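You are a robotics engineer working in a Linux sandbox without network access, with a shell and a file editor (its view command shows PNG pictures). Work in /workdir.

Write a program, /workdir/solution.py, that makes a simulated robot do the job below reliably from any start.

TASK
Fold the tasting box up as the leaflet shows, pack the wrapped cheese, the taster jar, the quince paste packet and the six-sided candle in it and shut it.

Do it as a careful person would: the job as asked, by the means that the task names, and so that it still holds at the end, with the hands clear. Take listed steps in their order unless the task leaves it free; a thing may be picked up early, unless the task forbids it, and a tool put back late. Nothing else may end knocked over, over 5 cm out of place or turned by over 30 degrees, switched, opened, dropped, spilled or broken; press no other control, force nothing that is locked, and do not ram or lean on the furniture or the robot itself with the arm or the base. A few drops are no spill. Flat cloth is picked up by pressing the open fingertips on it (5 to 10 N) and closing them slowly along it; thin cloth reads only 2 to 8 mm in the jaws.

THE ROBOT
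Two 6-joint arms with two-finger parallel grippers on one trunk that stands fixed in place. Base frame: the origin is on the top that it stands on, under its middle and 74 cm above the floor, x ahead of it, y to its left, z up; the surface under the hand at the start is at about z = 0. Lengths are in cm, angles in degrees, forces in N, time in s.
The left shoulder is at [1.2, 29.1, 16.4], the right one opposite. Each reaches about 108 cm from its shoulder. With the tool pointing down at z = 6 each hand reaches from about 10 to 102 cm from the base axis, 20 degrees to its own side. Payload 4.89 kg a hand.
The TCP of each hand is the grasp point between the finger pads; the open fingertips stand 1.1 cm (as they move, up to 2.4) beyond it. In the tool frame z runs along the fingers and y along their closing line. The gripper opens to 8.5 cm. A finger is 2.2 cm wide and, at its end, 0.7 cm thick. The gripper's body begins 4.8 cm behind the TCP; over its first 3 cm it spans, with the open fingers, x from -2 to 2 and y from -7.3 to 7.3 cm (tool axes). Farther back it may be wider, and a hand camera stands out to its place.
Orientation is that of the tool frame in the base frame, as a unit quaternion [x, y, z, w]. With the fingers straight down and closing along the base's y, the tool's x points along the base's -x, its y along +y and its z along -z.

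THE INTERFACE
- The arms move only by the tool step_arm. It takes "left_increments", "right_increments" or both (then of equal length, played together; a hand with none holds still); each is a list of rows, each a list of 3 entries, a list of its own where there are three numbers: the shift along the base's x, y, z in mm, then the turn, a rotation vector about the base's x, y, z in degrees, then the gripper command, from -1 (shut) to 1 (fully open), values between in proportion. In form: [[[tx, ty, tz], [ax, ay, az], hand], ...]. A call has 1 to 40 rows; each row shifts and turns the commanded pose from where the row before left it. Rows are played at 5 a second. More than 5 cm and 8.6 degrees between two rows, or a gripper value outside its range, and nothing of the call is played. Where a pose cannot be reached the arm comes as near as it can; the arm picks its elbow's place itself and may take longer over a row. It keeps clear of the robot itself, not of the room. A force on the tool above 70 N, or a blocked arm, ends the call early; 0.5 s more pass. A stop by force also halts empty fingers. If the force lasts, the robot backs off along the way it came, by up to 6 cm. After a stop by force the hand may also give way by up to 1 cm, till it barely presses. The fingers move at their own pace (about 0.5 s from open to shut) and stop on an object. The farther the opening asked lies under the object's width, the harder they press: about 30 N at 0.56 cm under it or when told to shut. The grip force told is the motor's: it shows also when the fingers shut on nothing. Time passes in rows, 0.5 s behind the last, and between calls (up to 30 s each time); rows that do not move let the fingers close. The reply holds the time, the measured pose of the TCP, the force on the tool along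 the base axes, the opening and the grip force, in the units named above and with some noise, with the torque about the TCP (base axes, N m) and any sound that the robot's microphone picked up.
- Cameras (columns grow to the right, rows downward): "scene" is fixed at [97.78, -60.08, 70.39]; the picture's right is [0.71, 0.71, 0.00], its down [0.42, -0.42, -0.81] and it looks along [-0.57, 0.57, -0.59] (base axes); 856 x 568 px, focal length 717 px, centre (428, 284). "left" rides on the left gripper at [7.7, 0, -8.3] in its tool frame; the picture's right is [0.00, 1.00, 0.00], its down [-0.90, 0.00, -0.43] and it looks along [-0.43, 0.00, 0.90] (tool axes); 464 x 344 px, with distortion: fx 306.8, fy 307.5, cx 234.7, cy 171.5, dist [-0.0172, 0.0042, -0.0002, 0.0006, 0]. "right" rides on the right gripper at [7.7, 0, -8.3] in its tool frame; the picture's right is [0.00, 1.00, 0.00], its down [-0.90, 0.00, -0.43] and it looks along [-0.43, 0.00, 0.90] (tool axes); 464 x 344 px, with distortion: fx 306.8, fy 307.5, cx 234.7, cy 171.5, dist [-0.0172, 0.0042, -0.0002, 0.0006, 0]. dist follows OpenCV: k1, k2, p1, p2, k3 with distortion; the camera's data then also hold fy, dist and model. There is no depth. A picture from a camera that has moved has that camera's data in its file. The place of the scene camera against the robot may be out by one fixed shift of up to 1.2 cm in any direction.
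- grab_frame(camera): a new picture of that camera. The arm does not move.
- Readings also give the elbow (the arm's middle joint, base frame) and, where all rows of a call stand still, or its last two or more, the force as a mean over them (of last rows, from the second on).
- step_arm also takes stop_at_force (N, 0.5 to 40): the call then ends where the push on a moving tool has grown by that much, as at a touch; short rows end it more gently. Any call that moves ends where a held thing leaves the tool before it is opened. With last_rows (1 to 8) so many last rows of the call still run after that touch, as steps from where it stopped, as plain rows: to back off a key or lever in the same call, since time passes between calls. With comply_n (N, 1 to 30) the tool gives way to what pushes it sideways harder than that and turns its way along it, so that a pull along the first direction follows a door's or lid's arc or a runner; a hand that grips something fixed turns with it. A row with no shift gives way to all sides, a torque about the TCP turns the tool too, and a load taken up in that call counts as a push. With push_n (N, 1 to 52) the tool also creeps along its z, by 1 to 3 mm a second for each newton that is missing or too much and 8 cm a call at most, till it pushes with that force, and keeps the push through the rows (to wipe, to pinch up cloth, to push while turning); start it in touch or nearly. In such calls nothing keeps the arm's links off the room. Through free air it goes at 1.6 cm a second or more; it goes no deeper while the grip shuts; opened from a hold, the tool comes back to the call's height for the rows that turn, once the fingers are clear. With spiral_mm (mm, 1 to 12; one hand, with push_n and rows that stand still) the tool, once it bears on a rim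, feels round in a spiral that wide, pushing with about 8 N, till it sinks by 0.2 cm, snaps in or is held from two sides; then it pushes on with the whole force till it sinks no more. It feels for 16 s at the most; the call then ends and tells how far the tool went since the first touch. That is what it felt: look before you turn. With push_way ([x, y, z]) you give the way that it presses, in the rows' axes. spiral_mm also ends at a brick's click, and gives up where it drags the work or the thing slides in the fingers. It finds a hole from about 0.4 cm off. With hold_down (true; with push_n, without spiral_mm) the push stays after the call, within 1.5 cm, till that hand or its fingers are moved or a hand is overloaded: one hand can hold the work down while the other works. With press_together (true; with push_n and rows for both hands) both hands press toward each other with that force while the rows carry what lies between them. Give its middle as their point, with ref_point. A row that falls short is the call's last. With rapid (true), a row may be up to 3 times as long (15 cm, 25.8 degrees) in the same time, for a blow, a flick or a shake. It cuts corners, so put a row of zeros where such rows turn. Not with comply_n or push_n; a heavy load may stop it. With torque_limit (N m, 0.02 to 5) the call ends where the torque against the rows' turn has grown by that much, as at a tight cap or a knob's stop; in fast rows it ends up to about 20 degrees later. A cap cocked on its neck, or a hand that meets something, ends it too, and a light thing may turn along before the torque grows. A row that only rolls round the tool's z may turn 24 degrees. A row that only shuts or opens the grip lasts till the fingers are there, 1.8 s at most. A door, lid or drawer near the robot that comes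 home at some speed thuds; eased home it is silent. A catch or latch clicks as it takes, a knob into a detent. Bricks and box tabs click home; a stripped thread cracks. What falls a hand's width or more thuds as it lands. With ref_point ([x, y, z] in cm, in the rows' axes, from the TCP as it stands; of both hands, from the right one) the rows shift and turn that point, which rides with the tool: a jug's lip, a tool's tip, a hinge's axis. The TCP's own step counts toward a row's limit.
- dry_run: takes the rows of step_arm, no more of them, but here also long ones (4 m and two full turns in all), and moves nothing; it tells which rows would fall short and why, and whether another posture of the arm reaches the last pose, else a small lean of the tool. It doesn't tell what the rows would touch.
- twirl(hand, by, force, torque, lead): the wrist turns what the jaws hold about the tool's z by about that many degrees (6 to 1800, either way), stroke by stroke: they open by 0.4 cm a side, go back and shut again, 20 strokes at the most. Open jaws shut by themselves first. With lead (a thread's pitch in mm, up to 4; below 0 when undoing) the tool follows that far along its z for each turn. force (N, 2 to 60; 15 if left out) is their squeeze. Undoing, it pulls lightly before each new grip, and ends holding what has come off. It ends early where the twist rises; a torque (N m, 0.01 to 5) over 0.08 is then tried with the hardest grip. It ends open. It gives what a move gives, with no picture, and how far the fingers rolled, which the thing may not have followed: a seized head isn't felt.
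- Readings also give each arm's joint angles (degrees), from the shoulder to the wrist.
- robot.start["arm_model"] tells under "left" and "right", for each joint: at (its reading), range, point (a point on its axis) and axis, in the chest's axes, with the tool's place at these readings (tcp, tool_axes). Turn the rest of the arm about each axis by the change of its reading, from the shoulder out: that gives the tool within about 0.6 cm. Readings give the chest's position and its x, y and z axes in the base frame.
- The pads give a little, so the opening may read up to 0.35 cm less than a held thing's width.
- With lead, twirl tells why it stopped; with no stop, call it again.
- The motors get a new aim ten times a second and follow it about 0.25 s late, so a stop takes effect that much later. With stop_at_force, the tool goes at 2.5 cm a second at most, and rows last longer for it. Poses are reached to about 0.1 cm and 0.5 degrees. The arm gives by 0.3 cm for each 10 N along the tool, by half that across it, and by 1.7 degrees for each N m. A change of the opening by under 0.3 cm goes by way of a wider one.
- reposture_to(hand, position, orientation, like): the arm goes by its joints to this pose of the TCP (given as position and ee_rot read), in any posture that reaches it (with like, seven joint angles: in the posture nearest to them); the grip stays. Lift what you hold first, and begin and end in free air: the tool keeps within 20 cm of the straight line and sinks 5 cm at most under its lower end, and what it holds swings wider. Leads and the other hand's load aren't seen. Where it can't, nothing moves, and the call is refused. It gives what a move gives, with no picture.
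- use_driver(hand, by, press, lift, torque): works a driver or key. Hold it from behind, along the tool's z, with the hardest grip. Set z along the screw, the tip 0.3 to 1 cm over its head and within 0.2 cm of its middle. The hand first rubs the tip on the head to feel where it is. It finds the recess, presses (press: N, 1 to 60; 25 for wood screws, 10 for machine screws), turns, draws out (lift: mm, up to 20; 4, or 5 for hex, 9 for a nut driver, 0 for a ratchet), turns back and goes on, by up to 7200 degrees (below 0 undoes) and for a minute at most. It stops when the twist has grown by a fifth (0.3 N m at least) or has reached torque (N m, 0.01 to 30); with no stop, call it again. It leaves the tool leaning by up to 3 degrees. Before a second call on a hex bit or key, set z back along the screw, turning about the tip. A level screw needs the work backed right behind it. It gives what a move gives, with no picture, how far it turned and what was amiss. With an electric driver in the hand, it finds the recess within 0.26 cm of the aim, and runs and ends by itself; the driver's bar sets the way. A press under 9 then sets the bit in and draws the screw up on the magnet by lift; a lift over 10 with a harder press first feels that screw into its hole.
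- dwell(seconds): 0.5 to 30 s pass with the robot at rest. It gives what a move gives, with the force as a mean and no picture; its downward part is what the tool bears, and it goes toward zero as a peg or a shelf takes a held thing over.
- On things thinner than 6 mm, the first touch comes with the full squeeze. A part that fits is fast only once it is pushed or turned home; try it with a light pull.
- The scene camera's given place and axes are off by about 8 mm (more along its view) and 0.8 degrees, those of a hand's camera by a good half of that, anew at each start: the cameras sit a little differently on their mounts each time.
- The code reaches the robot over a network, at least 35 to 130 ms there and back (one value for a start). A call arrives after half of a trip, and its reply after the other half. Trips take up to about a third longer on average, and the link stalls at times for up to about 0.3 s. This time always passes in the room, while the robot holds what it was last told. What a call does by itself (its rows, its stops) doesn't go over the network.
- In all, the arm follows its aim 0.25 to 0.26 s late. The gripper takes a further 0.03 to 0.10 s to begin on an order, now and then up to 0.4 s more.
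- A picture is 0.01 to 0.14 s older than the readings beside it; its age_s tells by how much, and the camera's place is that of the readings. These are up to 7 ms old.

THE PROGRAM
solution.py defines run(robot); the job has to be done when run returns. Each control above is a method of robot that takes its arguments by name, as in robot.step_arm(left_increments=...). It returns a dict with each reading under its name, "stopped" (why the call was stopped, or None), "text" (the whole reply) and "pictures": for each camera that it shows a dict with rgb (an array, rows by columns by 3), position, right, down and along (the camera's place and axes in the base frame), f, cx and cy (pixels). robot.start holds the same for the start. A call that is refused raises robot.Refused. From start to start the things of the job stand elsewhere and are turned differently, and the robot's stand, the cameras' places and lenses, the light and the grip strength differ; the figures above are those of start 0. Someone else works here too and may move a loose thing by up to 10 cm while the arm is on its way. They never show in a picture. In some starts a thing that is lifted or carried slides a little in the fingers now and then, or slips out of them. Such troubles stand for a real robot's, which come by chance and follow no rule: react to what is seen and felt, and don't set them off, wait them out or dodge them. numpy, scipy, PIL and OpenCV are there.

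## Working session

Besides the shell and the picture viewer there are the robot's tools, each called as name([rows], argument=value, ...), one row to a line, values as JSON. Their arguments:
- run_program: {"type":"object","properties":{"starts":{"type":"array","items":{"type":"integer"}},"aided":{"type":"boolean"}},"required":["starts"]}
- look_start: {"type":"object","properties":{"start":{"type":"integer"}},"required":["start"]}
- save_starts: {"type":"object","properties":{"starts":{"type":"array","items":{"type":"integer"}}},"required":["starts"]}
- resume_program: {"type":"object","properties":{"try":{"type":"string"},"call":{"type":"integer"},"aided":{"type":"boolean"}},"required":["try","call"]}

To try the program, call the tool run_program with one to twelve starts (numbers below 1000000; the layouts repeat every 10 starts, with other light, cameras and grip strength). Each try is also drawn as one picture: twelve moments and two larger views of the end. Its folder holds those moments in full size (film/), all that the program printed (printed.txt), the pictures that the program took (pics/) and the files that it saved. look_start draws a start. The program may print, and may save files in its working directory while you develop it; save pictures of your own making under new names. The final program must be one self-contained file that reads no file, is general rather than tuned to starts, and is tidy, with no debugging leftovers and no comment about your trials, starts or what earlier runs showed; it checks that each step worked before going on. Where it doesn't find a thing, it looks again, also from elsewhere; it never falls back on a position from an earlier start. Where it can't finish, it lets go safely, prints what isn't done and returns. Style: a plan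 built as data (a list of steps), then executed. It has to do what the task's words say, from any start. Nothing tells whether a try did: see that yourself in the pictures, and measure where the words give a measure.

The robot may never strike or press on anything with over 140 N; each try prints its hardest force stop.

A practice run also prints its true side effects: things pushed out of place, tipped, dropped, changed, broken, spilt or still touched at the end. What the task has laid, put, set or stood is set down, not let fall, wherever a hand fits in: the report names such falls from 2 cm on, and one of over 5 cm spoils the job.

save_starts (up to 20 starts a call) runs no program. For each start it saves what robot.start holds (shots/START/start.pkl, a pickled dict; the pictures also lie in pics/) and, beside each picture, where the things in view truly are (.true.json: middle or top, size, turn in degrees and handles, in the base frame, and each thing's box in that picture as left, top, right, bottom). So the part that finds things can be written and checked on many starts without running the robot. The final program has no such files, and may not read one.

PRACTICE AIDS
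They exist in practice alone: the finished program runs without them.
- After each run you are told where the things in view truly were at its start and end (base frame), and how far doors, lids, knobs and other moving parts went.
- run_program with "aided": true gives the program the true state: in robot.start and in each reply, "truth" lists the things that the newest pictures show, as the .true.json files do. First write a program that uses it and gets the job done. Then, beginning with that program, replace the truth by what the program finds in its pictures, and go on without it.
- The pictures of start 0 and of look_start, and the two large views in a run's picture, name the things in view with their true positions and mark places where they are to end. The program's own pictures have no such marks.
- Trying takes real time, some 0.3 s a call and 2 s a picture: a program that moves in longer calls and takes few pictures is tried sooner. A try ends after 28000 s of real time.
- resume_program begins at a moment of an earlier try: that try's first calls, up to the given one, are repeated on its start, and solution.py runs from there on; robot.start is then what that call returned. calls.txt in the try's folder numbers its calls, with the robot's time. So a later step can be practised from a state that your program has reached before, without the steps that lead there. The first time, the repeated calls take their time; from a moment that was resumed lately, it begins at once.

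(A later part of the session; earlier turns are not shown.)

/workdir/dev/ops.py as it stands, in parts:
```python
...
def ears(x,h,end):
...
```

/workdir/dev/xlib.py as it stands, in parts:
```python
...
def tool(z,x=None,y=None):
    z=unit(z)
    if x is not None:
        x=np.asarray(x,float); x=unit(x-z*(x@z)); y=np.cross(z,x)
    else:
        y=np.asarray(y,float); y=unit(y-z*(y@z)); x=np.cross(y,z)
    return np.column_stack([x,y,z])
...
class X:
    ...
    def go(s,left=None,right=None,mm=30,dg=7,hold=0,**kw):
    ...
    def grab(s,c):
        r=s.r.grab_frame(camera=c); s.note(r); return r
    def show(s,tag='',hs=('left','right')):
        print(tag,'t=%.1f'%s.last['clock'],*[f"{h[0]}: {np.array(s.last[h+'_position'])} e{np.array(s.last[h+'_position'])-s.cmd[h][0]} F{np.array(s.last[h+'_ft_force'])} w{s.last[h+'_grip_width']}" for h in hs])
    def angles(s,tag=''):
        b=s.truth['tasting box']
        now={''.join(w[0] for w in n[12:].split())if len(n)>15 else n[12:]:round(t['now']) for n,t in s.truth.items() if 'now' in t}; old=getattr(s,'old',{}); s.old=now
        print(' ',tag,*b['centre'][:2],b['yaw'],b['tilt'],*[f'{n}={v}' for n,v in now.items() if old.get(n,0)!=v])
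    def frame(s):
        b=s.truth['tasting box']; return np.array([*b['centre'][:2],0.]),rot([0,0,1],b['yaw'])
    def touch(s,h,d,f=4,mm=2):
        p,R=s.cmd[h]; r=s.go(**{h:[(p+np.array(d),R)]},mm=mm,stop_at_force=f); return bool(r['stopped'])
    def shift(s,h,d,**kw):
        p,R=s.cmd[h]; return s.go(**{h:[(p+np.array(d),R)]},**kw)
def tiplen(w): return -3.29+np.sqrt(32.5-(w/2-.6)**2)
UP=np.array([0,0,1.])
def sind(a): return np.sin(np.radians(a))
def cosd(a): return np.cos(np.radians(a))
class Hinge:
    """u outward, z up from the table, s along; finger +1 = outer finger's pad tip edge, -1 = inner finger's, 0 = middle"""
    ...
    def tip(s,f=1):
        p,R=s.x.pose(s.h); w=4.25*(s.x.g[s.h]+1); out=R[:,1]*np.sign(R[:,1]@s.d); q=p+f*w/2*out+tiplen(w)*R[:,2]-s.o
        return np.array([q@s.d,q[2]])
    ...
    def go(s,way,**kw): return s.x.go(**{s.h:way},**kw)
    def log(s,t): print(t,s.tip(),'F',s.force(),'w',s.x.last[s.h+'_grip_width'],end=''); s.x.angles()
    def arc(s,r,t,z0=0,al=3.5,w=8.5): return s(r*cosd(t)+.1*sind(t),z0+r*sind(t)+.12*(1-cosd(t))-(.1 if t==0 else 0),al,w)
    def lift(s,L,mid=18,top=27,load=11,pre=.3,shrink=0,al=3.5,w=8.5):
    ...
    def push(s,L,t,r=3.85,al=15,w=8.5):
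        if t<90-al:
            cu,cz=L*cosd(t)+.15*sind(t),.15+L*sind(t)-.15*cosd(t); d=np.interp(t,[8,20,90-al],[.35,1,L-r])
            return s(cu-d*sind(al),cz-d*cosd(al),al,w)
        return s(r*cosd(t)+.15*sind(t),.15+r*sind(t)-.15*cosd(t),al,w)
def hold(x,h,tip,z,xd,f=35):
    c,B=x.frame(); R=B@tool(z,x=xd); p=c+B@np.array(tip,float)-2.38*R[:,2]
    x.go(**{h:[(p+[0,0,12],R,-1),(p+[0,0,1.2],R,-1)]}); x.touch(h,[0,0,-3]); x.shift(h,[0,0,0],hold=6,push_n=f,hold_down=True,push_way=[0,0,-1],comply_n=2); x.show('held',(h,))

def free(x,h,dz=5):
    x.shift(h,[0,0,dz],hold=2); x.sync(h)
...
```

View /workdir/v/leaf0.png

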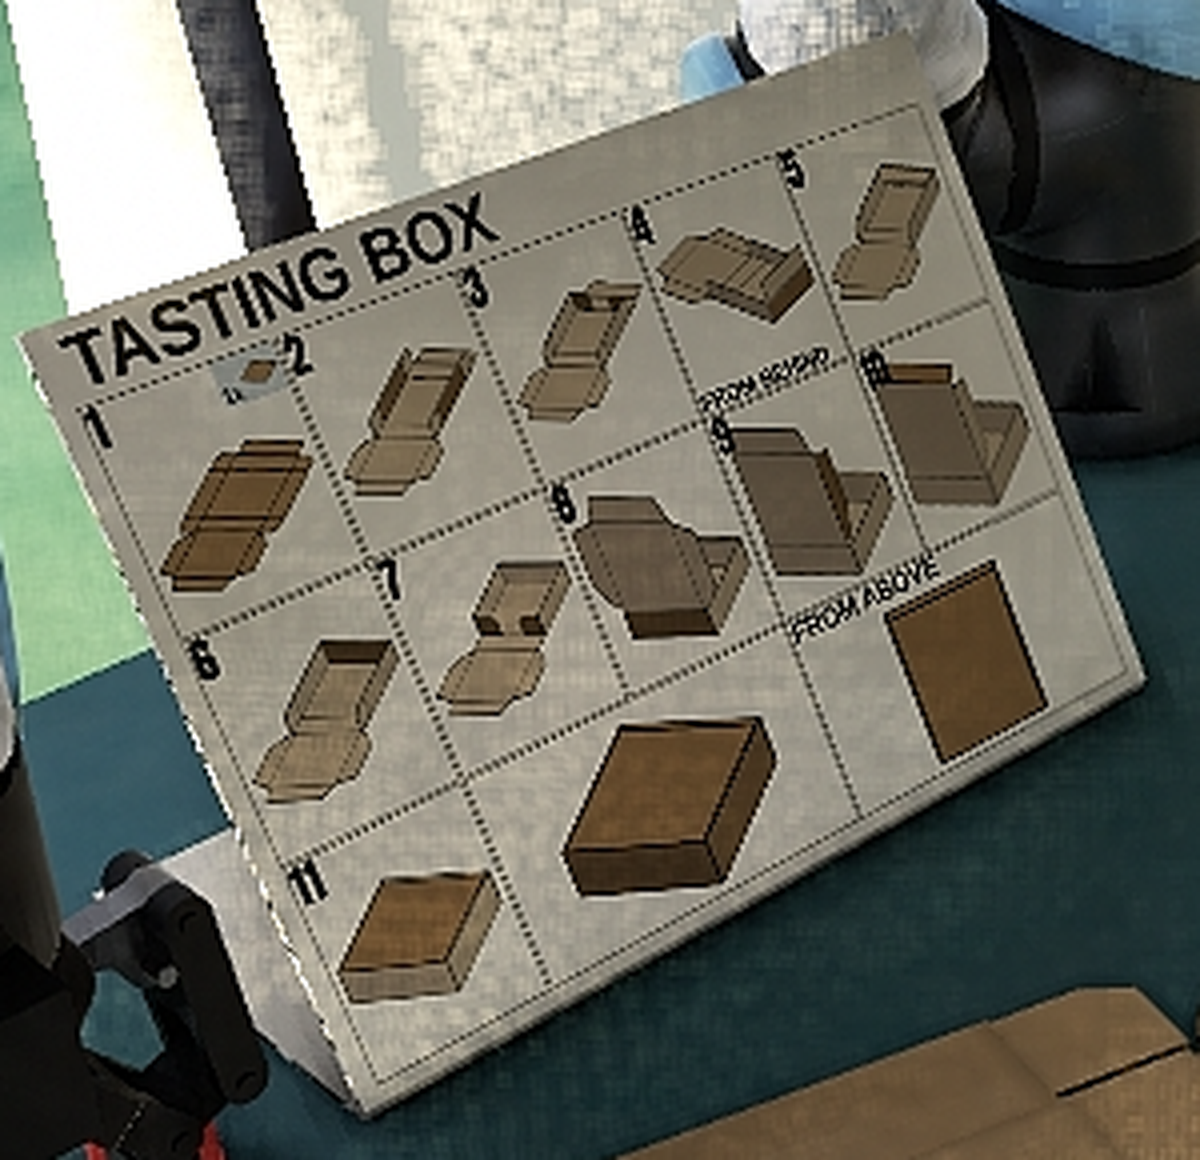

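View /workdir/v/top.png

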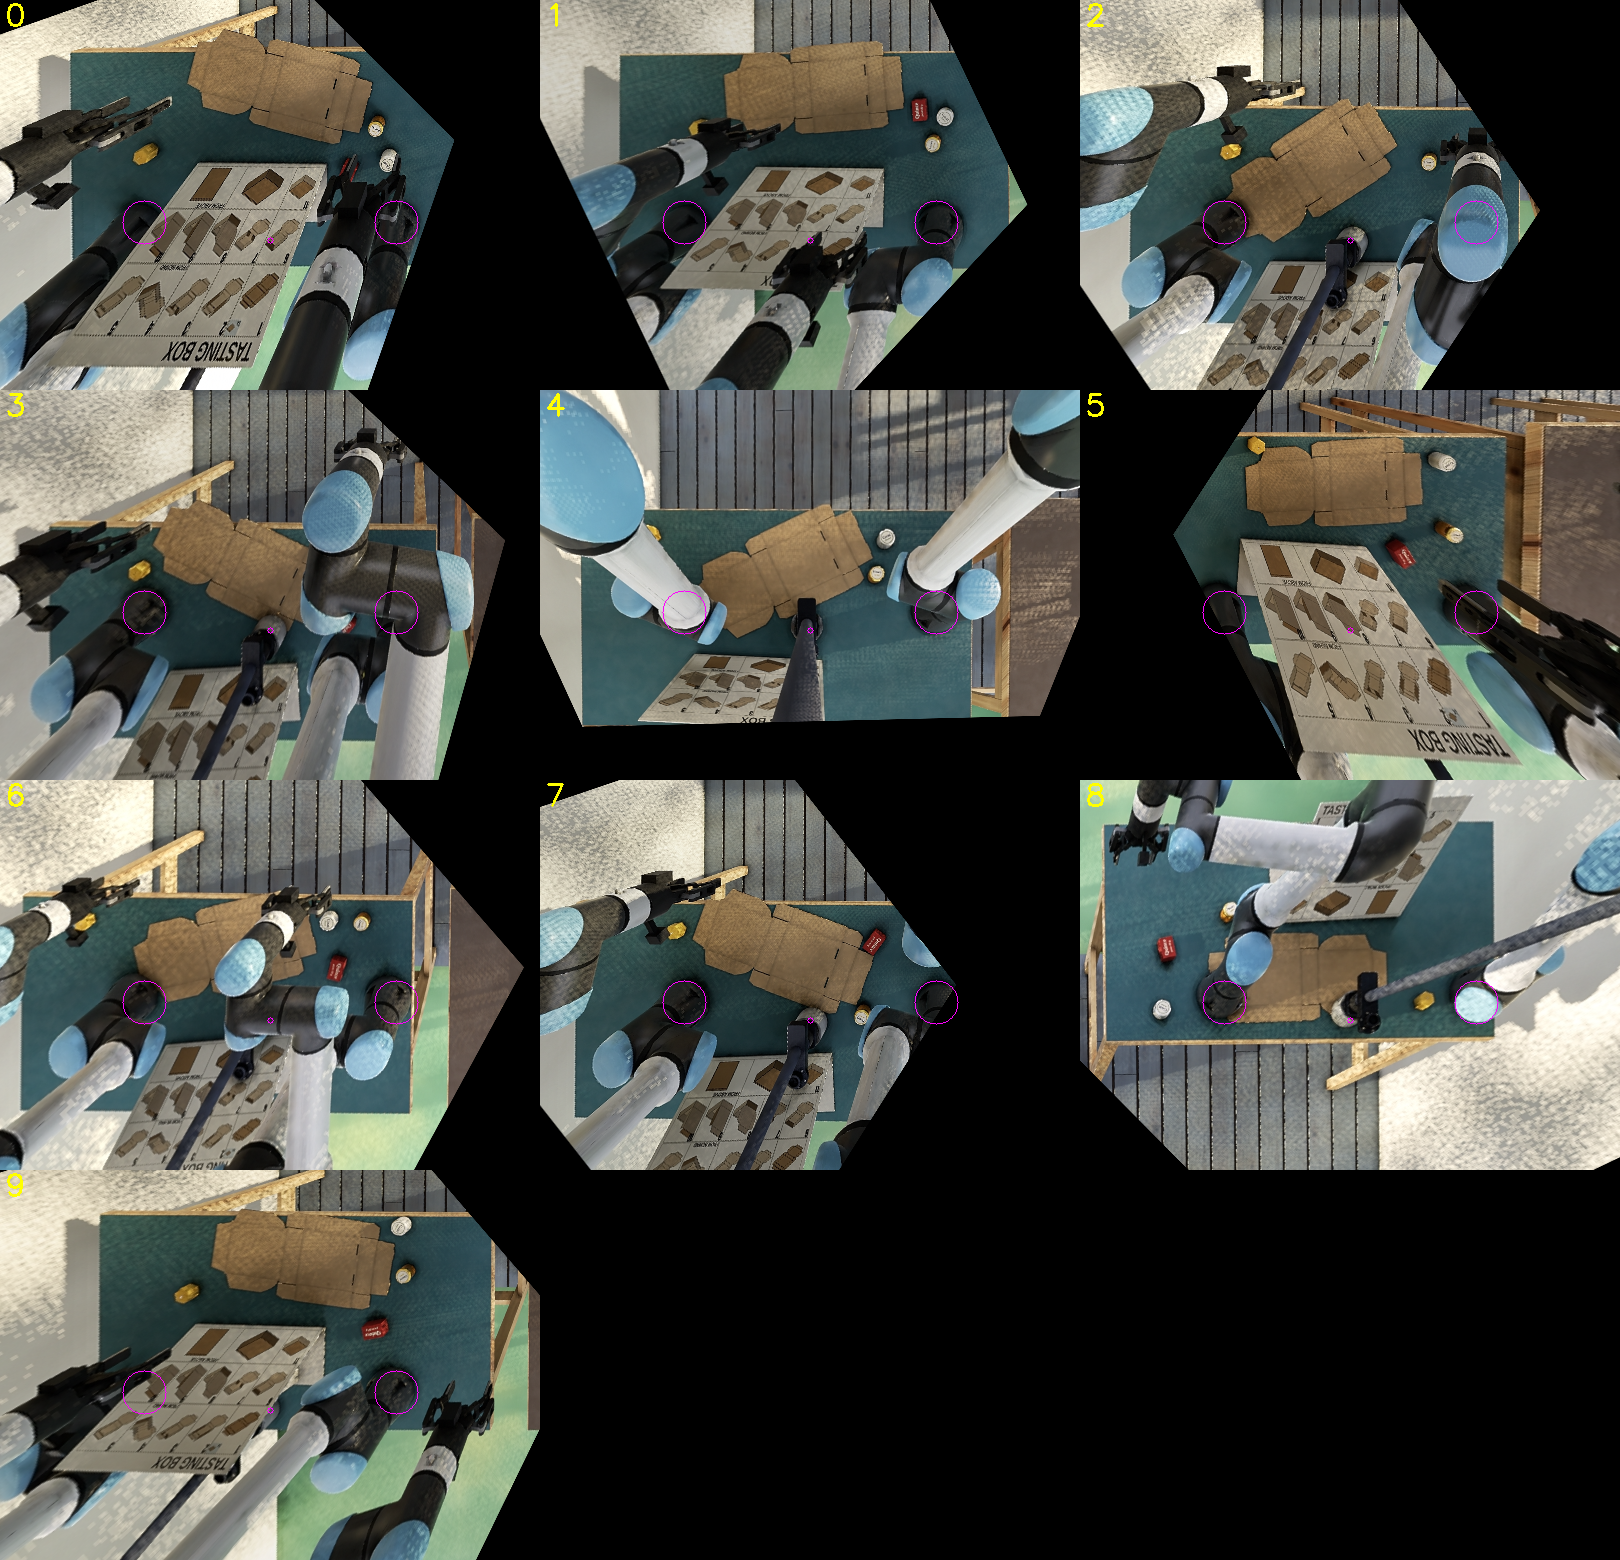

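```bash
cd /workdir; cat >> dev/ops.py <<'EOF'
def flap(x,h,o,d,cam,L,top,load=15):
    H=Hinge(x,h,o,d,cam); rr=L-1.1
    r,z0=H.lift(L,load=load,pre=.5); r+=.1
    H.go([H.arc(r,0,z0)],mm=5,hold=2)
    H.go([H.arc(r,t,z0) for t in range(3,31,3)]+[H.arc(np.interp(t,[30,70],[r,rr]),t,z0,al=np.interp(t,[30,60],[3.5,15])) for t in range(33,71,4)]+[H.push(L,t,rr) for t in range(75,top+1,5)],hold=1)
    c=top
    for k in range(4):
        H.go([H.push(L,c,rr)],hold=2); u,z=H.tip(); a=np.degrees(np.arctan2(z-.15,u))+2; H.log(f'over {c:.0f} {a:.1f}')
        if a>top-1.5: break
        c+=top-a
    H.go([H.push(L,t,rr) for t in range(top,40,-10)]+[H(5,8,5)],hold=1); H.log('rest')
def away(x,h,p=None):
    p=p or [42,30 if h=='left' else -34,25]
    x.go(**{h:[(np.array([*x.cmd[h][0][:2],max(18,x.cmd[h][0][2])]),x.cmd[h][1]),(np.array(p,float),tool([0,0,-1],x=[-1,0,0]))]})
EOF
cat > dev/e23.py <<'EOF'
def run(robot):
    x=X(robot); x.grab('scene'); c,B=x.frame()
    x.go(left=[(c+B@[8,22,22],B@tool([0,0,-1],x=[0,1,0]),1)],hold=2); x.grab('left')
    hold(x,'right',[0,-4,.3],[0,.3,-.95],[0,-1,0],f=30)
    ears(x,'left',1); x.grab('scene')
    x.go(left=[(c+B@[0,36,22],B@tool([0,0,-1],x=[0,1,0]),1)],hold=1)
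    free(x,'right',12)
    hold(x,'right',[0,21,.3],[0,.67,-.74],[-1,0,0],f=48); x.grab('scene')
    for sg in (-1,1): flap(x,'left',[8.7*sg,27],[sg,0],[0,1],4.5,166); x.grab('scene')
    flap(x,'left',[0,33.24],[0,1],[-1,0],4.4,105); x.grab('scene')
EOF
cat dev/xlib.py dev/ops.py dev/e23.py > solution.py
```

```text
(no output)
```

resume_program(try="028_start5", call=99, aided=true)

```text
start 5: the program ran to its end; ended at 323 s after 64 calls; force stops 0; side effects: tasting box lid is still touched; picture: runs/029_start5/film.png
truly, at the start (base frame, cm): tasting box middle [48.5, -5.1, 0.2], turned 3.0 degrees; wrapped cheese middle [56.2, -30.7, 1.4], turned 122.0 degrees; tasting box inside top [48.5, -4.9, 0.3], turned 3.0 degrees; taster jar middle [33.1, -33.2, 1.6], turned -99.0 degrees; quince paste packet middle [25.3, -18.0, 1.2], turned -149.0 degrees; six-sided candle middle [61.3, 30.1, 1.3], turned 149.0 degrees; tasting box right front ear middle [61.0, -16.6, 0.2], turned to -0.0 degrees (shut 90.0, open 0.0); tasting box inner wall middle [49.6, -23.3, 0.2], turned to -0.0 degrees (shut 90.0, open 0.0); tasting box wall top middle [49.4, -20.4, 0.2], turned to -0.0 degrees (shut 90.0, open 0.0); tasting box front wall middle [49.2, -17.4, 0.2], turned to -0.0 degrees (shut 90.0, open 0.0); tasting box right lid wing middle [57.8, 20.0, 0.2], turned to 0.0 degrees (shut 90.0, open 0.0); tasting box lid middle [47.1, 19.0, 0.2], turned to 0.0 degrees (shut 90.0, open 0.0); tasting box right back ear middle [59.6, 7.8, 0.2], turned to 0.0 degrees (shut 90.0, open 0.0); tasting box back wall middle [47.8, 7.2, 0.2], turned to -0.0 degrees (shut 90.0, open 0.0); tasting box right side middle [60.3, -4.4, 0.2], turned to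 0.0 degrees (shut 90.0, open 0.0); tasting box lid flap middle [46.4, 30.3, 0.2], turned to 0.0 degrees (shut 90.0, open 0.0)
truly, at the end (base frame, cm): tasting box middle [47.4, -4.4, 0.2], turned 2.0 degrees; wrapped cheese middle [56.2, -30.7, 1.4], turned 122.0 degrees; tasting box inside top [47.4, -4.2, 0.3], turned 2.0 degrees; quince paste packet middle [27.1, -20.9, 1.2], turned -149.0 degrees; six-sided candle middle [61.3, 30.1, 1.3], turned 149.0 degrees; tasting box lid middle [46.6, 19.7, 0.1], turned to 0.2 degrees (shut 90.0, open 0.0); tasting box back wall middle [47.0, 7.9, 0.1], turned to -0.2 degrees (shut 90.0, open 0.0); tasting box lid flap middle [46.3, 30.1, 2.0], turned to 55.5 degrees (shut 90.0, open 0.0); tasting box left lid wing middle [37.9, 19.8, 2.2], turned to 90.4 degrees (shut 90.0, open 0.0); tasting box right lid wing middle [55.2, 20.3, 2.2], turned to 92.2 degrees (shut 90.0, open 0.0); tasting box left back ear middle [40.8, 5.0, 2.8], turned to 85.2 degrees (shut 90.0, open 0.0); tasting box right back ear middle [53.3, 5.4, 2.8], turned to 85.2 degrees (shut 90.0, open 0.0); tasting box left side middle [38.2, -4.7, 2.8], turned to 89.2 degrees (shut 90.0, open 0.0); tasting box right side middle [56.6, -4.1, 2.8], turned to 89.2 degrees (shut 90.0, open 0.0); leaflet middle [19.1, 14.2, 13.3], turned 85.0 degrees; tasting box inner wall middle [47.6, -13.4, 2.8], turned to 89.0 degrees (shut 90.0, open 0.0)
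truly, parts that move: tasting box right front ear turns from 90 (shut) to 0 (open) degrees: -0 at the start, -0 to 90 on the way, 89.6 at the end; tasting box inner wall turns from 90 (shut) to 0 (open) degrees: -0 at the start, -0 to 119.8 on the way, 89 at the end; tasting box wall top turns from 90 (shut) to 0 (open) degrees: -0 at the start, -0 to 92.7 on the way, 90.2 at the end; tasting box front wall turns from 90 (shut) to 0 (open) degrees: -0 at the start, -0 to 90.4 on the way, 89.5 at the end; tasting box right lid wing turns from 90 (shut) to 0 (open) degrees: 0 at the start, 0 to 166.7 on the way, 92.2 at the end; tasting box lid turns from 90 (shut) to 0 (open) degrees: 0 at the start, 0 to 0.2 on the way, 0.2 at the end; tasting box right back ear turns from 90 (shut) to 0 (open) degrees: 0 at the start, -34.9 to 152.2 on the way, 85.2 at the end; tasting box back wall turns from 90 (shut) to 0 (open) degrees: -0 at the start, -0.9 to 0.4 on the way, -0.2 at the end
held t=200.5 r: [47.62 -9.    2.84] e[ 0.   -0.01 -0.08] F[-1.3  1.1 30.3] w0.0
ear [4.15 2.35] F [-1.17 -0.2 ] w 6.51   47.4 -4.4 2.0 0 rfe=90 wt=92 iw=88 fw=90 rs=90 lfe=90 ls=90 rbe=147 lbe=-36
support [0.16 2.4 ] F [1.65 0.5 ] w 2.65   47.4 -4.4 2.0 0 rbe=152
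ear rest [1.43 8.96] F [-0.16  0.2 ] w 6.59   47.5 -4.4 1.0 0 wt=91 rs=89 rbe=85
ear [4.31 2.31] F [-1.21 -0.7 ] w 6.59   47.5 -4.4 1.0 0 lbe=149
support [0.22 2.27] F [ 1.78 -1.3 ] w 2.6   47.5 -4.4 1.0 0 lbe=153
ear rest [1.49 9.08] F [0.1 0.3] w 6.53   47.3 -4.4 2.0 0 wt=90 iw=89 ls=89 lbe=85
held t=238.8 r: [46.68 15.03  2.28] e[ 0.   -0.05 -0.08] F[-2.4 -0.1 50.2] w0.0
pre z0=0.03 r=4.00 [4.25 0.02] F [9.77 6.3 ] w 8.54   47.3 -4.4 2.0 0
pre z0=0.03 r=3.81 [4.24 0.02] F [12.71  6.  ] w 8.54   47.3 -4.4 2.0 0
pre z0=0.03 r=3.72 [4.23 0.02] F [14.51  4.1 ] w 8.54   47.3 -4.4 2.0 0
mid [4.09 0.99] F [12.95 -2.2 ] w 8.54   47.3 -4.4 2.0 0 llw=13
lifted [3.83 1.55] F [14.82 -0.6 ] w 8.54   47.3 -4.4 2.0 0 llw=21
free [5.07 0.03] F [-0.21  0.8 ] w 8.52   47.3 -4.4 2.0 0 llw=4
over 166 162.6 [-3.29  1.31] F [1.67 4.9 ] w 8.56   47.3 -4.4 2.0 0 llw=160
over 169 167.1 [-3.27  1.02] F [0.49 4.  ] w 8.56   47.3 -4.4 2.0 0 llw=164
rest [5.01 8.02] F [0.4 0.7] w 8.52   47.3 -4.4 2.0 0 llw=90
pre z0=0.02 r=4.00 [4.61 0.22] F [17.44  0.5 ] w 8.59   47.4 -4.4 2.0 0 rlw=3
mid [4.35 1.4 ] F [14.31 -0.1 ] w 8.59   47.4 -4.4 2.0 0 rlw=19
lifted [4.09 2.04] F [12.61  0.4 ] w 8.59   47.4 -4.4 2.0 0 rlw=27
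free [5.09 0.03] F [0.59 2.4 ] w 8.52   47.4 -4.4 2.0 0 rlw=8
over 166 162.9 [-3.22  1.26] F [1.04 3.9 ] w 8.53   47.4 -4.4 2.0 0 rlw=163
over 169 166.4 [-3.26  1.06] F [-0.2  3.3] w 8.53   47.4 -4.4 2.0 0 rlw=167
rest [4.96 7.87] F [-0.12 -0.2 ] w 8.52   47.4 -4.4 2.0 0 rlw=92
pre z0=0.02 r=3.90 [ 4.48 -0.  ] F [18.91  1.7 ] w 8.55   47.4 -4.4 2.0 0
mid [4.23 1.28] F [14.98  0.7 ] w 8.55   47.4 -4.4 2.0 0 lf=17
lifted [3.94 1.97] F [15.41  2.8 ] w 8.55   47.4 -4.4 2.0 0 lf=26
free [4.89 0.01] F [-0.25  2.7 ] w 8.53   47.4 -4.4 2.0 0 lf=8
over 105 101.8 [-0.56  3.4 ] F [3.06 1.3 ] w 8.51   47.4 -4.4 2.0 0 lf=101
over 108 105.1 [-0.75  3.38] F [3.3 1.1] w 8.51   47.4 -4.4 2.0 0 lf=103
rest [5.01 8.01] F [ 0.99 -0.1 ] w 8.51   47.4 -4.4 2.0 0 lf=56
```

```bash
cd /workdir; ls runs/029_start5/pics; tail -3 runs/029_start5/calls.txt; python3 -c "
import cv2,glob
f=sorted(glob.glob('runs/029_start5/pics/*left.png'))[-1]; a=cv2.imread(f); a=cv2.resize(a,None,fx=2,fy=2,interpolation=cv2.INTER_CUBIC)
f=sorted(glob.glob('runs/029_start5/pics/*scene.png'))[-1]; b=cv2.imread(f)[200:568,250:700]; b=cv2.resize(b,(int(450*688/368),688),interpolation=cv2.INTER_CUBIC)
cv2.imwrite('v/a.png',cv2.hconcat([a,b]))"
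```

```text
132_right.json
132_right.png
133_scene.json
133_scene.png
135_left.json
135_left.png
152_scene.json
152_scene.png
159_scene.json
159_scene.png
176_scene.json
176_scene.png
190_scene.json
190_scene.png
204_scene.json
204_scene.png
161 320.5 s step_arm
162 323.1 s step_arm
163 323.2 s grab_frame
```

View /workdir/v/a.png

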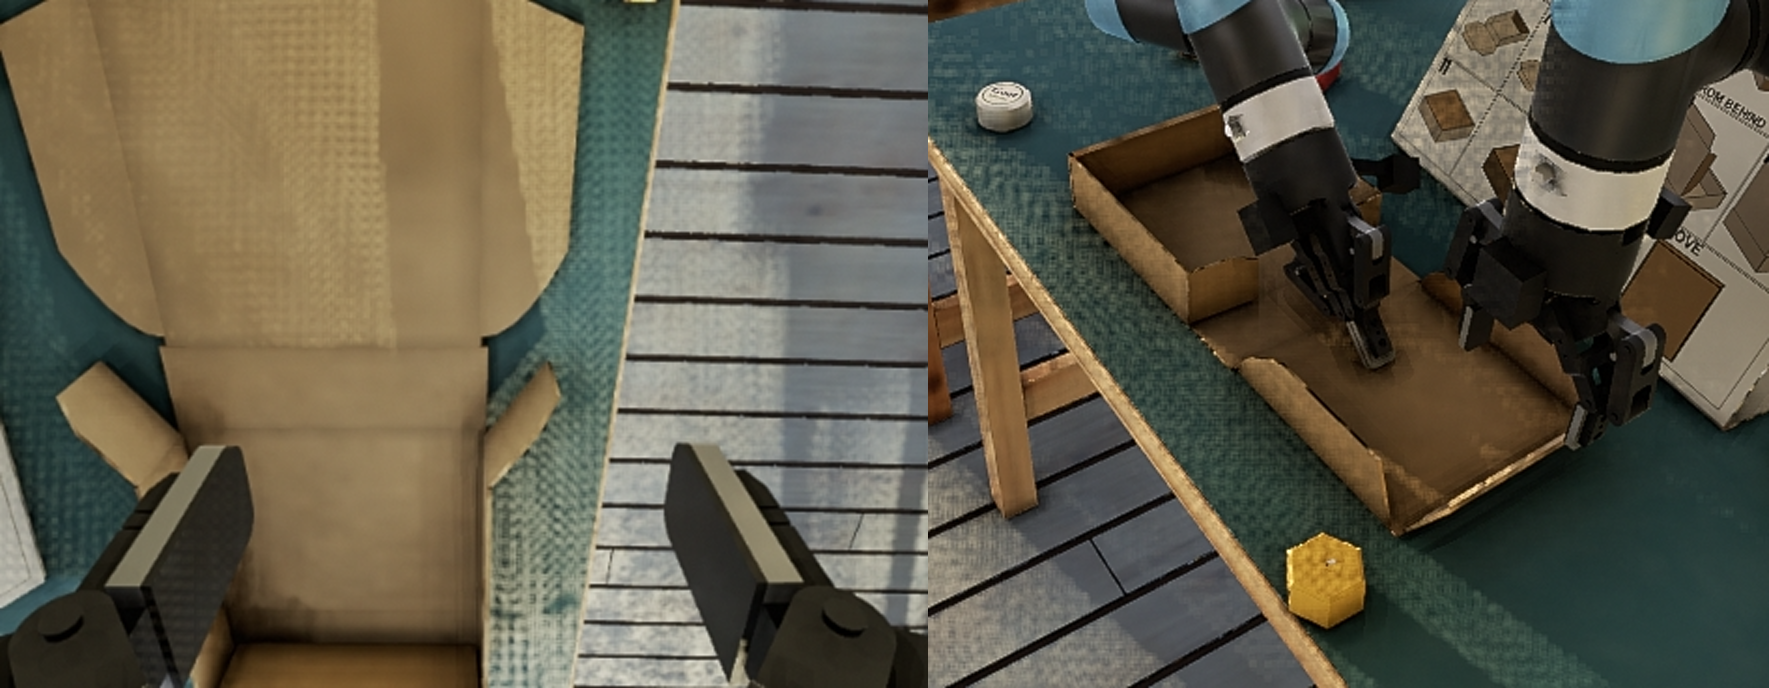

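```bash
cd /workdir; cat >> dev/ops.py <<'EOF'
def pack(x,h,name,at,w):
    o=x.truth[name]; c,B=x.frame(); p=np.array([*o['centre'][:2],0.])
    base=np.array([6,42 if h=='left' else -42,0.])
    def best(ang,step,p):
        a0=np.degrees(np.arctan2(*(base-p)[1::-1])); return ang+step*np.round((a0-ang)/step)
    ya=best(o['yaw']+(90 if 'candle' in name else 0),180 if 'quince' in name else 60,p); R=tool(-UP,x=[cosd(ya),sind(ya),0])
    g=min(1,(w+2)/4.25-1); z=.5+tiplen(w)
    x.go(**{h:[(p+[0,0,16],R,g),(p+[0,0,z+.3],R,g)]},hold=1); x.go(**{h:[(p+[0,0,z],R,(w-.8)/4.25-1)]},hold=4); x.show(name,(h,))
    q=c+B@[*at,0]; d=B@[*at,0]; yb=best(np.degrees(np.arctan2(d[1],d[0])),180,q); Q=tool(-UP,x=[cosd(yb),sind(yb),0])
    x.go(**{h:[(p+[0,0,14],R),(q+[0,0,14],Q),(q+[0,0,z+1.2],Q)]},hold=1); x.touch(h,[0,0,-2],f=3); x.show('set',(h,))
    x.go(**{h:[(x.cmd[h][0],Q,(w+1)/4.25-1)]},hold=3); x.shift(h,[0,0,12])
def lidpt(x,tb,tl,a,n,xx=0):
    c,B=x.frame() if not hasattr(x,'fr') else x.fr; g=tb+tl
    return c+B@[xx,9.65+5.3*cosd(tb)+a*cosd(g)+n*sind(g),.15+5.3*sind(tb)+a*sind(g)-n*cosd(g)]
def lean(x,al,cam):
    c,B=x.frame() if not hasattr(x,'fr') else x.fr
    return B@tool([0,-sind(al),-cosd(al)],x=cam)
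EOF
cat > dev/e24.py <<'EOF'
def run(robot):
    x=X(robot); x.grab('scene'); free(x,'right',6); away(x,'right'); x.grab('scene'); x.grab('right')
    pack(x,'left','six-sided candle',[3.8,3.8],4.3); away(x,'left')
    pack(x,'right','wrapped cheese',[3.8,-3.8],5.2); away(x,'right'); x.grab('right'); x.grab('scene')
    pack(x,'right','taster jar',[-3.8,3.8],4.8)
    pack(x,'right','quince paste packet',[-3.6,-3.6],4.4); x.grab('right'); x.grab('scene')
    hold(x,'right',[0,-9.5,5.7],[0,sind(55),-cosd(55)],[-1,0,0],f=15); x.angles(); x.fr=x.frame()
    def P(tb,tl,al,g,up=0):
        R=lean(x,al,[0,-cosd(al),sind(al)]); return (lidpt(x,tb,tl,11,-2.8,8.7)-(1.4+up)*R[:,2],R,g)
    x.go(left=[P(0,0,50,-.3,10),P(0,0,50,-.3)],hold=1); x.go(left=[P(0,0,50,-1)],hold=3); x.show('pinch')
    for t0,t1 in ((0,30),(30,60),(60,90)):
        x.go(left=[P(t,0,50-t*.9,-1) for t in range(t0+5,t1+1,5)],hold=1); x.show(f'up {t1}'); x.angles()
    x.grab('scene')
    x.go(left=[P(90,t,-31-t*.3,-1) for t in range(5,31,5)],hold=1); x.show('lid 30'); x.angles(); x.grab('scene')
    x.go(left=[P(90-t*35,30-t*20,-40+t*45,-1) for t in np.linspace(0,1,9)],hold=1); x.show('back'); x.angles()
    x.go(left=[P(55,10,5,-.3)],hold=3); x.go(left=[P(55,10,5,-.3,12)],hold=1); x.angles(); x.grab('scene')
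EOF
cat dev/xlib.py dev/ops.py dev/e24.py > solution.py
```

```text
(no output)
```

resume_program(try="029_start5", call=163, aided=true)

```text
start 5: the program ran to its end; ended at 425 s after 50 calls; force stops 0; side effects: none; picture: runs/030_start5/film.png
truly, at the start (base frame, cm): tasting box middle [48.5, -5.1, 0.2], turned 3.0 degrees; wrapped cheese middle [56.2, -30.7, 1.4], turned 122.0 degrees; tasting box inside top [48.5, -4.9, 0.3], turned 3.0 degrees; taster jar middle [33.1, -33.2, 1.6], turned -99.0 degrees; quince paste packet middle [25.3, -18.0, 1.2], turned -149.0 degrees; six-sided candle middle [61.3, 30.1, 1.3], turned 149.0 degrees; tasting box right front ear middle [61.0, -16.6, 0.2], turned to -0.0 degrees (shut 90.0, open 0.0); tasting box inner wall middle [49.6, -23.3, 0.2], turned to -0.0 degrees (shut 90.0, open 0.0); tasting box wall top middle [49.4, -20.4, 0.2], turned to -0.0 degrees (shut 90.0, open 0.0); tasting box front wall middle [49.2, -17.4, 0.2], turned to -0.0 degrees (shut 90.0, open 0.0); tasting box right lid wing middle [57.8, 20.0, 0.2], turned to 0.0 degrees (shut 90.0, open 0.0); tasting box lid middle [47.1, 19.0, 0.2], turned to 0.0 degrees (shut 90.0, open 0.0); tasting box right back ear middle [59.6, 7.8, 0.2], turned to 0.0 degrees (shut 90.0, open 0.0); tasting box back wall middle [47.8, 7.2, 0.2], turned to -0.0 degrees (shut 90.0, open 0.0); tasting box right side middle [60.3, -4.4, 0.2], turned to 0.0 degrees (shut 90.0, open 0.0); tasting box lid flap middle [46.4, 30.3, 0.2], turned to 0.0 degrees (shut 90.0, open 0.0)
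truly, at the end (base frame, cm): tasting box middle [47.4, -3.2, 0.2], turned 3.0 degrees; wrapped cheese middle [51.5, -6.8, 1.7], turned 77.0 degrees; tasting box inside top [47.4, -3.0, 0.3], turned 3.0 degrees; taster jar middle [43.5, 0.4, 1.9], turned 17.0 degrees; quince paste packet middle [43.9, -6.9, 1.5], turned -132.0 degrees; six-sided candle middle [51.1, 0.9, 1.6], turned 18.0 degrees; tasting box front wall middle [47.9, -12.9, 2.8], turned to 89.5 degrees (shut 90.0, open 0.0); tasting box inner wall middle [47.9, -12.1, 2.8], turned to 89.2 degrees (shut 90.0, open 0.0); tasting box wall top middle [47.9, -12.5, 5.5], turned to 90.0 degrees (shut 90.0, open 0.0); tasting box left side middle [38.3, -3.6, 2.8], turned to 89.2 degrees (shut 90.0, open 0.0); tasting box right side middle [56.6, -2.7, 2.8], turned to 89.2 degrees (shut 90.0, open 0.0); tasting box right lid wing middle [55.1, 17.5, 10.5], turned to 90.5 degrees (shut 90.0, open 0.0); tasting box lid flap middle [46.1, 25.3, 16.6], turned to 48.7 degrees (shut 90.0, open 0.0); tasting box lid middle [46.4, 18.1, 8.7], turned to 7.0 degrees (shut 90.0, open 0.0); tasting box left back ear middle [40.7, 6.1, 2.8], turned to 85.5 degrees (shut 90.0, open 0.0); tasting box right back ear middle [53.2, 6.7, 2.8], turned to 85.5 degrees (shut 90.0, open 0.0)
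truly, parts that move: tasting box right front ear turns from 90 (shut) to 0 (open) degrees: -0 at the start, -0 to -0 on the way, -0 at the end; tasting box inner wall turns from 90 (shut) to 0 (open) degrees: -0 at the start, -0 to 89.2 on the way, 89.2 at the end; tasting box wall top turns from 90 (shut) to 0 (open) degrees: -0 at the start, -0 to 91.6 on the way, 90 at the end; tasting box front wall turns from 90 (shut) to 0 (open) degrees: -0 at the start, -0 to 89.5 on the way, 89.5 at the end; tasting box right lid wing turns from 90 (shut) to 0 (open) degrees: 0 at the start, 0 to 166.7 on the way, 90.5 at the end; tasting box lid turns from 90 (shut) to 0 (open) degrees: 0 at the start, -10.4 to 26.5 on the way, 7 at the end; tasting box right back ear turns from 90 (shut) to 0 (open) degrees: 0 at the start, -34.9 to 152.2 on the way, 85.5 at the end; tasting box back wall turns from 90 (shut) to 0 (open) degrees: -0 at the start, -0.2 to 0.2 on the way, 0.2 at the end
six-sided candle t=335.0 l: [61.31 30.16  3.03] e[0.01 0.06 0.33] F[-2.3 -0.3  7. ] w4.2
set t=342.8 l: [50.99 -0.48  3.31] e[0. 0. 0.] F[-0.1 -0.2  0.7] w4.2
wrapped cheese t=354.9 r: [ 56.22 -30.7    2.57] e[0.02 0.   0.02] F[-1.3  0.5  2.8] w5.15
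set t=360.7 r: [51.23 -8.2   2.88] e[0. 0. 0.] F[ 0.1 -0.3  0.7] w5.15
taster jar t=371.0 r: [ 33.13 -33.16   2.75] e[0.03 0.04 0.13] F[-0.4  0.5  3.1] w4.76
set t=378.5 r: [43.42 -0.86  3.02] e[0. 0. 0.] F[-0.3  0.1 -0.1] w4.76
quince paste packet t=387.9 r: [ 26.99 -20.87   3.01] e[-0.11  0.03  0.33] F[-1.5 -1.4  6.3] w4.42
set t=393.3 r: [43.71 -8.2   3.32] e[0. 0. 0.] F[ 0.8 -0.7  0.5] w4.42
held t=405.2 r: [ 47.76 -15.94   2.55] e[ 0.06  0.   -2.72] F[ 0.1 -0.3  0. ] w0.0
   47.3 -3.9 2.0 0 lf=55 llw=90 rlw=92 lbe=85 rbe=85 ls=89 rs=89 iw=89 wt=90 fw=90 lfe=90
pinch t=411.4 l: [55.08 23.42  3.9 ] e[0.03 0.01 0.05] F[ 0.  -1.5  0.8] w0.29 r: [ 47.8  -15.94   1.89] e[ 0.1   0.   -3.38] F[-1.1 -0.8 13.7] w0.0
up 30 t=413.4 l: [55.39 19.48 12.1 ] e[0.19 0.18 0.09] F[ 0.5  6.3 -1.3] w0.3 r: [ 47.8  -15.95   1.89] e[ 0.1  -0.01 -3.38] F[-0.9 -1.9 13.9] w0.0
   47.4 -4.0 2.0 1 rlw=90
up 60 t=415.4 l: [55.51 11.74 17.14] e[0.05 0.07 0.08] F[ 1.8  5.2 -1.4] w0.29 r: [ 47.8  -15.95   1.89] e[ 0.1  -0.01 -3.38] F[-1.5 -0.1 13.3] w0.0
   47.3 -4.0 2.0 0 lid=-10 rbe=88
up 90 t=417.4 l: [55.89  2.62 17.85] e[0.11 0.09 0.2 ] F[3.  5.8 1.6] w0.31 r: [ 47.8  -15.95   1.89] e[ 0.1  -0.01 -3.38] F[-1.3  0.  14. ] w0.0
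   47.4 -4.0 1.0 0 lid=-3 rbe=90
lid 30 t=419.5 l: [56.05 -2.66 15.05] e[0.08 0.11 0.4 ] F[3.8 6.2 5.9] w0.31 r: [ 47.8  -15.96   1.89] e[ 0.1  -0.02 -3.38] F[-0.2 -0.8 14.6] w0.0
   47.4 -4.0 1.0 0 lid=26 lf=50 rbe=91
back t=422.1 l: [55.44 11.27 17.07] e[-0.03 -0.05  0.03] F[ 0.5 -1.5  0.2] w0.27 r: [ 47.8  -15.95   1.89] e[ 0.1  -0.01 -3.38] F[-1.  -2.1 14. ] w0.0
   47.4 -3.2 3.0 0 lid=19 lf=48 rlw=91 rbe=87
   47.4 -3.2 3.0 0 lid=7 lf=49 rlw=90 lbe=86 rbe=86
```

```bash
cd /workdir
tail -2 runs/030_start5/calls.txt; cat > dev/e25.py <<'EOF'
def run(robot):
    x=X(robot); x.g['left']=-.3; x.grab('scene'); x.grab('left'); x.angles(); x.fr=x.frame(); c,B=x.fr
    free(x,'right',3); Q=B@tool([0,sind(40),-cosd(40)],x=[-1,0,0]); S=lambda y,z:(c+B@[0,y,z]-2.38*Q[:,2],Q,-1)
    x.go(right=[S(-12,4),S(-10.3,2.5)],hold=1)
    def P(tb,tl,a=15,n=.7):
        al=np.interp(tb+tl,[40,90,180],[70,45,30]); R=lean(x,al,[-1,0,0]); return (lidpt(x,tb,tl,a,n)-2.38*R[:,2],R,-1)
    p=P(30,5,15,3); x.go(left=[(x.cmd['left'][0]+[0,5,5],x.cmd['left'][1]),(p[0]+[0,14,12],p[1],-1),(p[0]+[0,12,0],p[1],-1),p],hold=1); x.show(); x.angles()
    way=[(35,7),(50,7),(70,7),(88,9),(89,25),(89,40),(89,55),(89,65),(89,72)]
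    for a,b in zip(way,way[1:]):
        x.go(left=[P(*(np.array(a)+(np.array(b)-a)*t)) for t in (.25,.5,.75,1)],hold=1); x.show(str(b)); x.angles()
        if b[1] in (25,55,72): x.grab('scene')
EOF
cat dev/xlib.py dev/ops.py dev/e25.py > solution.py
```

```text
212 425.3 s step_arm
213 425.4 s grab_frame
```

resume_program(try="030_start5", call=213, aided=true)

```text
start 5: the program ran to its end; ended at 448 s after 16 calls; force stops 0; side effects: tasting box lid is still touched; tasting box flap is still touched; picture: runs/031_start5/film.png
truly, at the start (base frame, cm): tasting box middle [48.5, -5.1, 0.2], turned 3.0 degrees; wrapped cheese middle [56.2, -30.7, 1.4], turned 122.0 degrees; tasting box inside top [48.5, -4.9, 0.3], turned 3.0 degrees; taster jar middle [33.1, -33.2, 1.6], turned -99.0 degrees; quince paste packet middle [25.3, -18.0, 1.2], turned -149.0 degrees; six-sided candle middle [61.3, 30.1, 1.3], turned 149.0 degrees; tasting box right front ear middle [61.0, -16.6, 0.2], turned to -0.0 degrees (shut 90.0, open 0.0); tasting box inner wall middle [49.6, -23.3, 0.2], turned to -0.0 degrees (shut 90.0, open 0.0); tasting box wall top middle [49.4, -20.4, 0.2], turned to -0.0 degrees (shut 90.0, open 0.0); tasting box front wall middle [49.2, -17.4, 0.2], turned to -0.0 degrees (shut 90.0, open 0.0); tasting box right lid wing middle [57.8, 20.0, 0.2], turned to 0.0 degrees (shut 90.0, open 0.0); tasting box lid middle [47.1, 19.0, 0.2], turned to 0.0 degrees (shut 90.0, open 0.0); tasting box right back ear middle [59.6, 7.8, 0.2], turned to 0.0 degrees (shut 90.0, open 0.0); tasting box back wall middle [47.8, 7.2, 0.2], turned to -0.0 degrees (shut 90.0, open 0.0); tasting box right side middle [60.3, -4.4, 0.2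], turned to 0.0 degrees (shut 90.0, open 0.0); tasting box lid flap middle [46.4, 30.3, 0.2], turned to 0.0 degrees (shut 90.0, open 0.0)
truly, at the end (base frame, cm): tasting box middle [47.5, -3.0, 0.2], turned 3.0 degrees; wrapped cheese middle [51.5, -6.7, 1.7], turned 77.0 degrees; tasting box inside top [47.4, -2.8, 0.3], turned 3.0 degrees; taster jar middle [43.5, 0.6, 1.9], turned 17.0 degrees; quince paste packet middle [43.9, -6.7, 1.5], turned -132.0 degrees; six-sided candle middle [51.1, 1.1, 1.6], turned 18.0 degrees; tasting box front wall middle [47.9, -12.7, 2.8], turned to 89.5 degrees (shut 90.0, open 0.0); tasting box wall top middle [47.9, -12.3, 5.5], turned to 90.0 degrees (shut 90.0, open 0.0); tasting box inner wall middle [47.9, -12.0, 2.8], turned to 89.3 degrees (shut 90.0, open 0.0); tasting box lid middle [47.4, -1.5, 8.7], turned to 73.5 degrees (shut 90.0, open 0.0); tasting box lid flap middle [47.9, -12.2, 11.9], turned to 24.0 degrees (shut 90.0, open 0.0); tasting box left lid wing middle [38.7, -3.0, 6.9], turned to 90.3 degrees (shut 90.0, open 0.0); tasting box right lid wing middle [56.1, -2.1, 6.9], turned to 90.4 degrees (shut 90.0, open 0.0); tasting box left side middle [38.3, -3.4, 2.8], turned to 89.2 degrees (shut 90.0, open 0.0); tasting box right side middle [56.6, -2.5, 2.8], turned to 89.2 degrees (shut 90.0, open 0.0); tasting box back wall middle [47.0, 6.9, 2.8], turned to 85.5 degrees (shut 90.0, open 0.0)
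truly, parts that move: tasting box right front ear turns from 90 (shut) to 0 (open) degrees: -0 at the start, -0 to -0 on the way, -0 at the end; tasting box inner wall turns from 90 (shut) to 0 (open) degrees: -0 at the start, -0 to 89.3 on the way, 89.3 at the end; tasting box wall top turns from 90 (shut) to 0 (open) degrees: -0 at the start, -0 to 90.2 on the way, 90 at the end; tasting box front wall turns from 90 (shut) to 0 (open) degrees: -0 at the start, -0 to 89.5 on the way, 89.5 at the end; tasting box right lid wing turns from 90 (shut) to 0 (open) degrees: 0 at the start, 0 to 92.2 on the way, 90.4 at the end; tasting box lid turns from 90 (shut) to 0 (open) degrees: 0 at the start, -10.4 to 73.5 on the way, 73.5 at the end; tasting box right back ear turns from 90 (shut) to 0 (open) degrees: 0 at the start, 0 to 91.4 on the way, 89.3 at the end; tasting box back wall turns from 90 (shut) to 0 (open) degrees: -0 at the start, -0.2 to 90.6 on the way, 85.5 at the end
   47.4 -3.2 3.0 0 fw=90 iw=89 wt=90 ls=89 rs=89 rlw=90 lf=49 lid=7 lbe=86 rbe=86
 t=435.0 l: [45.9  27.16  9.78] e[ 0.1  -0.08  0.02] F[-0.5 -0.1 -1.3] w0.02 r: [ 48.   -14.95   4.39] e[-0.02  0.06  0.07] F[ 0.3 -1.1 -0.1] w0.01
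   47.4 -3.2 3.0 0 lbe=85 rbe=85 llw=90 bw=32
(50, 7) t=437.0 l: [46.08 20.68 17.54] e[-0.07  0.01 -0.  ] F[-0.5  0.   0.4] w0.02 r: [ 48.   -14.94   4.39] e[-0.02  0.07  0.07] F[0.3 0.1 0. ] w0.01
   47.4 -3.2 3.0 0 lid=9 bw=49
(70, 7) t=438.6 l: [46.56 14.17 21.07] e[ 0.07  0.01 -0.  ] F[-0.5  0.6  0. ] w0.02 r: [ 47.99 -14.95   4.39] e[-0.03  0.06  0.07] F[-0.3 -0.9  0.1] w0.01
   47.4 -3.2 3.0 0 lid=13 bw=66
(88, 9) t=440.2 l: [46.87  7.13 22.05] e[ 0.01 -0.01 -0.09] F[-0.1  0.1  0.2] w0.02 r: [ 48.   -14.94   4.39] e[-0.02  0.07  0.07] F[-0.1  0.6 -0.7] w0.01
   47.4 -3.2 3.0 0 lid=16 bw=82
(89, 25) t=441.8 l: [47.08  2.68 21.13] e[-0.01  0.05 -0.1 ] F[-0.2  0.5  0.2] w0.02 r: [ 48.   -14.94   4.39] e[-0.02  0.07  0.07] F[ 0.3 -0.8  0.2] w0.01
   47.4 -3.2 3.0 0 lid=22 bw=90
(89, 40) t=443.4 l: [47.26 -0.83 19.34] e[-0.02  0.04 -0.07] F[ 1.1  0.9 -0.4] w0.02 r: [ 48.   -14.95   4.39] e[-0.02  0.06  0.07] F[-0.2 -0.9 -0.4] w0.01
   47.4 -3.2 3.0 0 lid=37 lbe=90 rbe=90
(89, 55) t=445.0 l: [47.49 -3.75 16.72] e[ 0.06  0.03 -0.04] F[-0.9  1.5  0.3] w0.02 r: [ 48.01 -14.94   4.39] e[-0.01  0.07  0.07] F[-1.  -0.3 -0.3] w0.01
   47.4 -3.2 3.0 0 lid=51
(89, 65) t=446.7 l: [47.5  -5.22 14.66] e[-0.01  0.07  0.04] F[0.7 1.  0.3] w0.02 r: [ 48.   -14.94   4.39] e[-0.02  0.07  0.07] F[ 0.2  0.6 -0.7] w0.01
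   47.5 -3.2 3.0 0 lid=61
(89, 72) t=448.3 l: [47.6  -5.9  13.11] e[0.05 0.21 0.12] F[0.  6.1 3.8] w0.02 r: [ 48.   -15.14   4.4 ] e[-0.02 -0.13  0.08] F[ 1.1 -8.1 -1.7] w0.01
   47.5 -3.0 3.0 0 lf=24 lid=74 lbe=89 rbe=89 bw=86
```

```bash
cd /workdir; tail -9 runs/031_start5/calls.txt; ls runs/031_start5/pics; cat > dev/mont.py <<'EOF'
import cv2,glob,sys,numpy as np
# usage: mont.py run cam n [x0 y0 x1 y1 scale]
run,cam,n=sys.argv[1],sys.argv[2],int(sys.argv[3])
fs=sorted(glob.glob(f'runs/{run}*/pics/*_{cam}.png'),key=lambda f:int(f.split('/')[-1].split('_')[0]))[-n:]
ims=[cv2.imread(f) for f in fs]
if len(sys.argv)>4:
    x0,y0,x1,y1=map(int,sys.argv[4:8]); s=float(sys.argv[8]); ims=[cv2.resize(i[y0:y1,x0:x1],None,fx=s,fy=s,interpolation=cv2.INTER_CUBIC) for i in ims]
for i,f in zip(ims,fs): cv2.putText(i,f.split('/')[-1][:3],(3,14),0,.5,(0,255,255),1)
k=max(1,min(len(ims),1500//ims[0].shape[1]))
while len(ims)%k: ims.append(ims[0]*0)
cv2.imwrite('v/a.png',cv2.vconcat([cv2.hconcat(ims[i:i+k]) for i in range(0,len(ims),k)]))
EOF
python3 dev/mont.py 031 scene 3 250 130 550 430 1.6
```

```text
221 440.2 s step_arm
222 441.8 s step_arm
223 441.9 s grab_frame
224 443.4 s step_arm
225 445.0 s step_arm
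226 445.1 s grab_frame
227 446.7 s step_arm
228 448.3 s step_arm
229 448.4 s grab_frame
264_scene.json
264_scene.png
265_scene.json
265_scene.png
266_left.json
266_left.png
274_scene.json
274_scene.png
277_scene.json
277_scene.png
280_scene.json
280_scene.png
```

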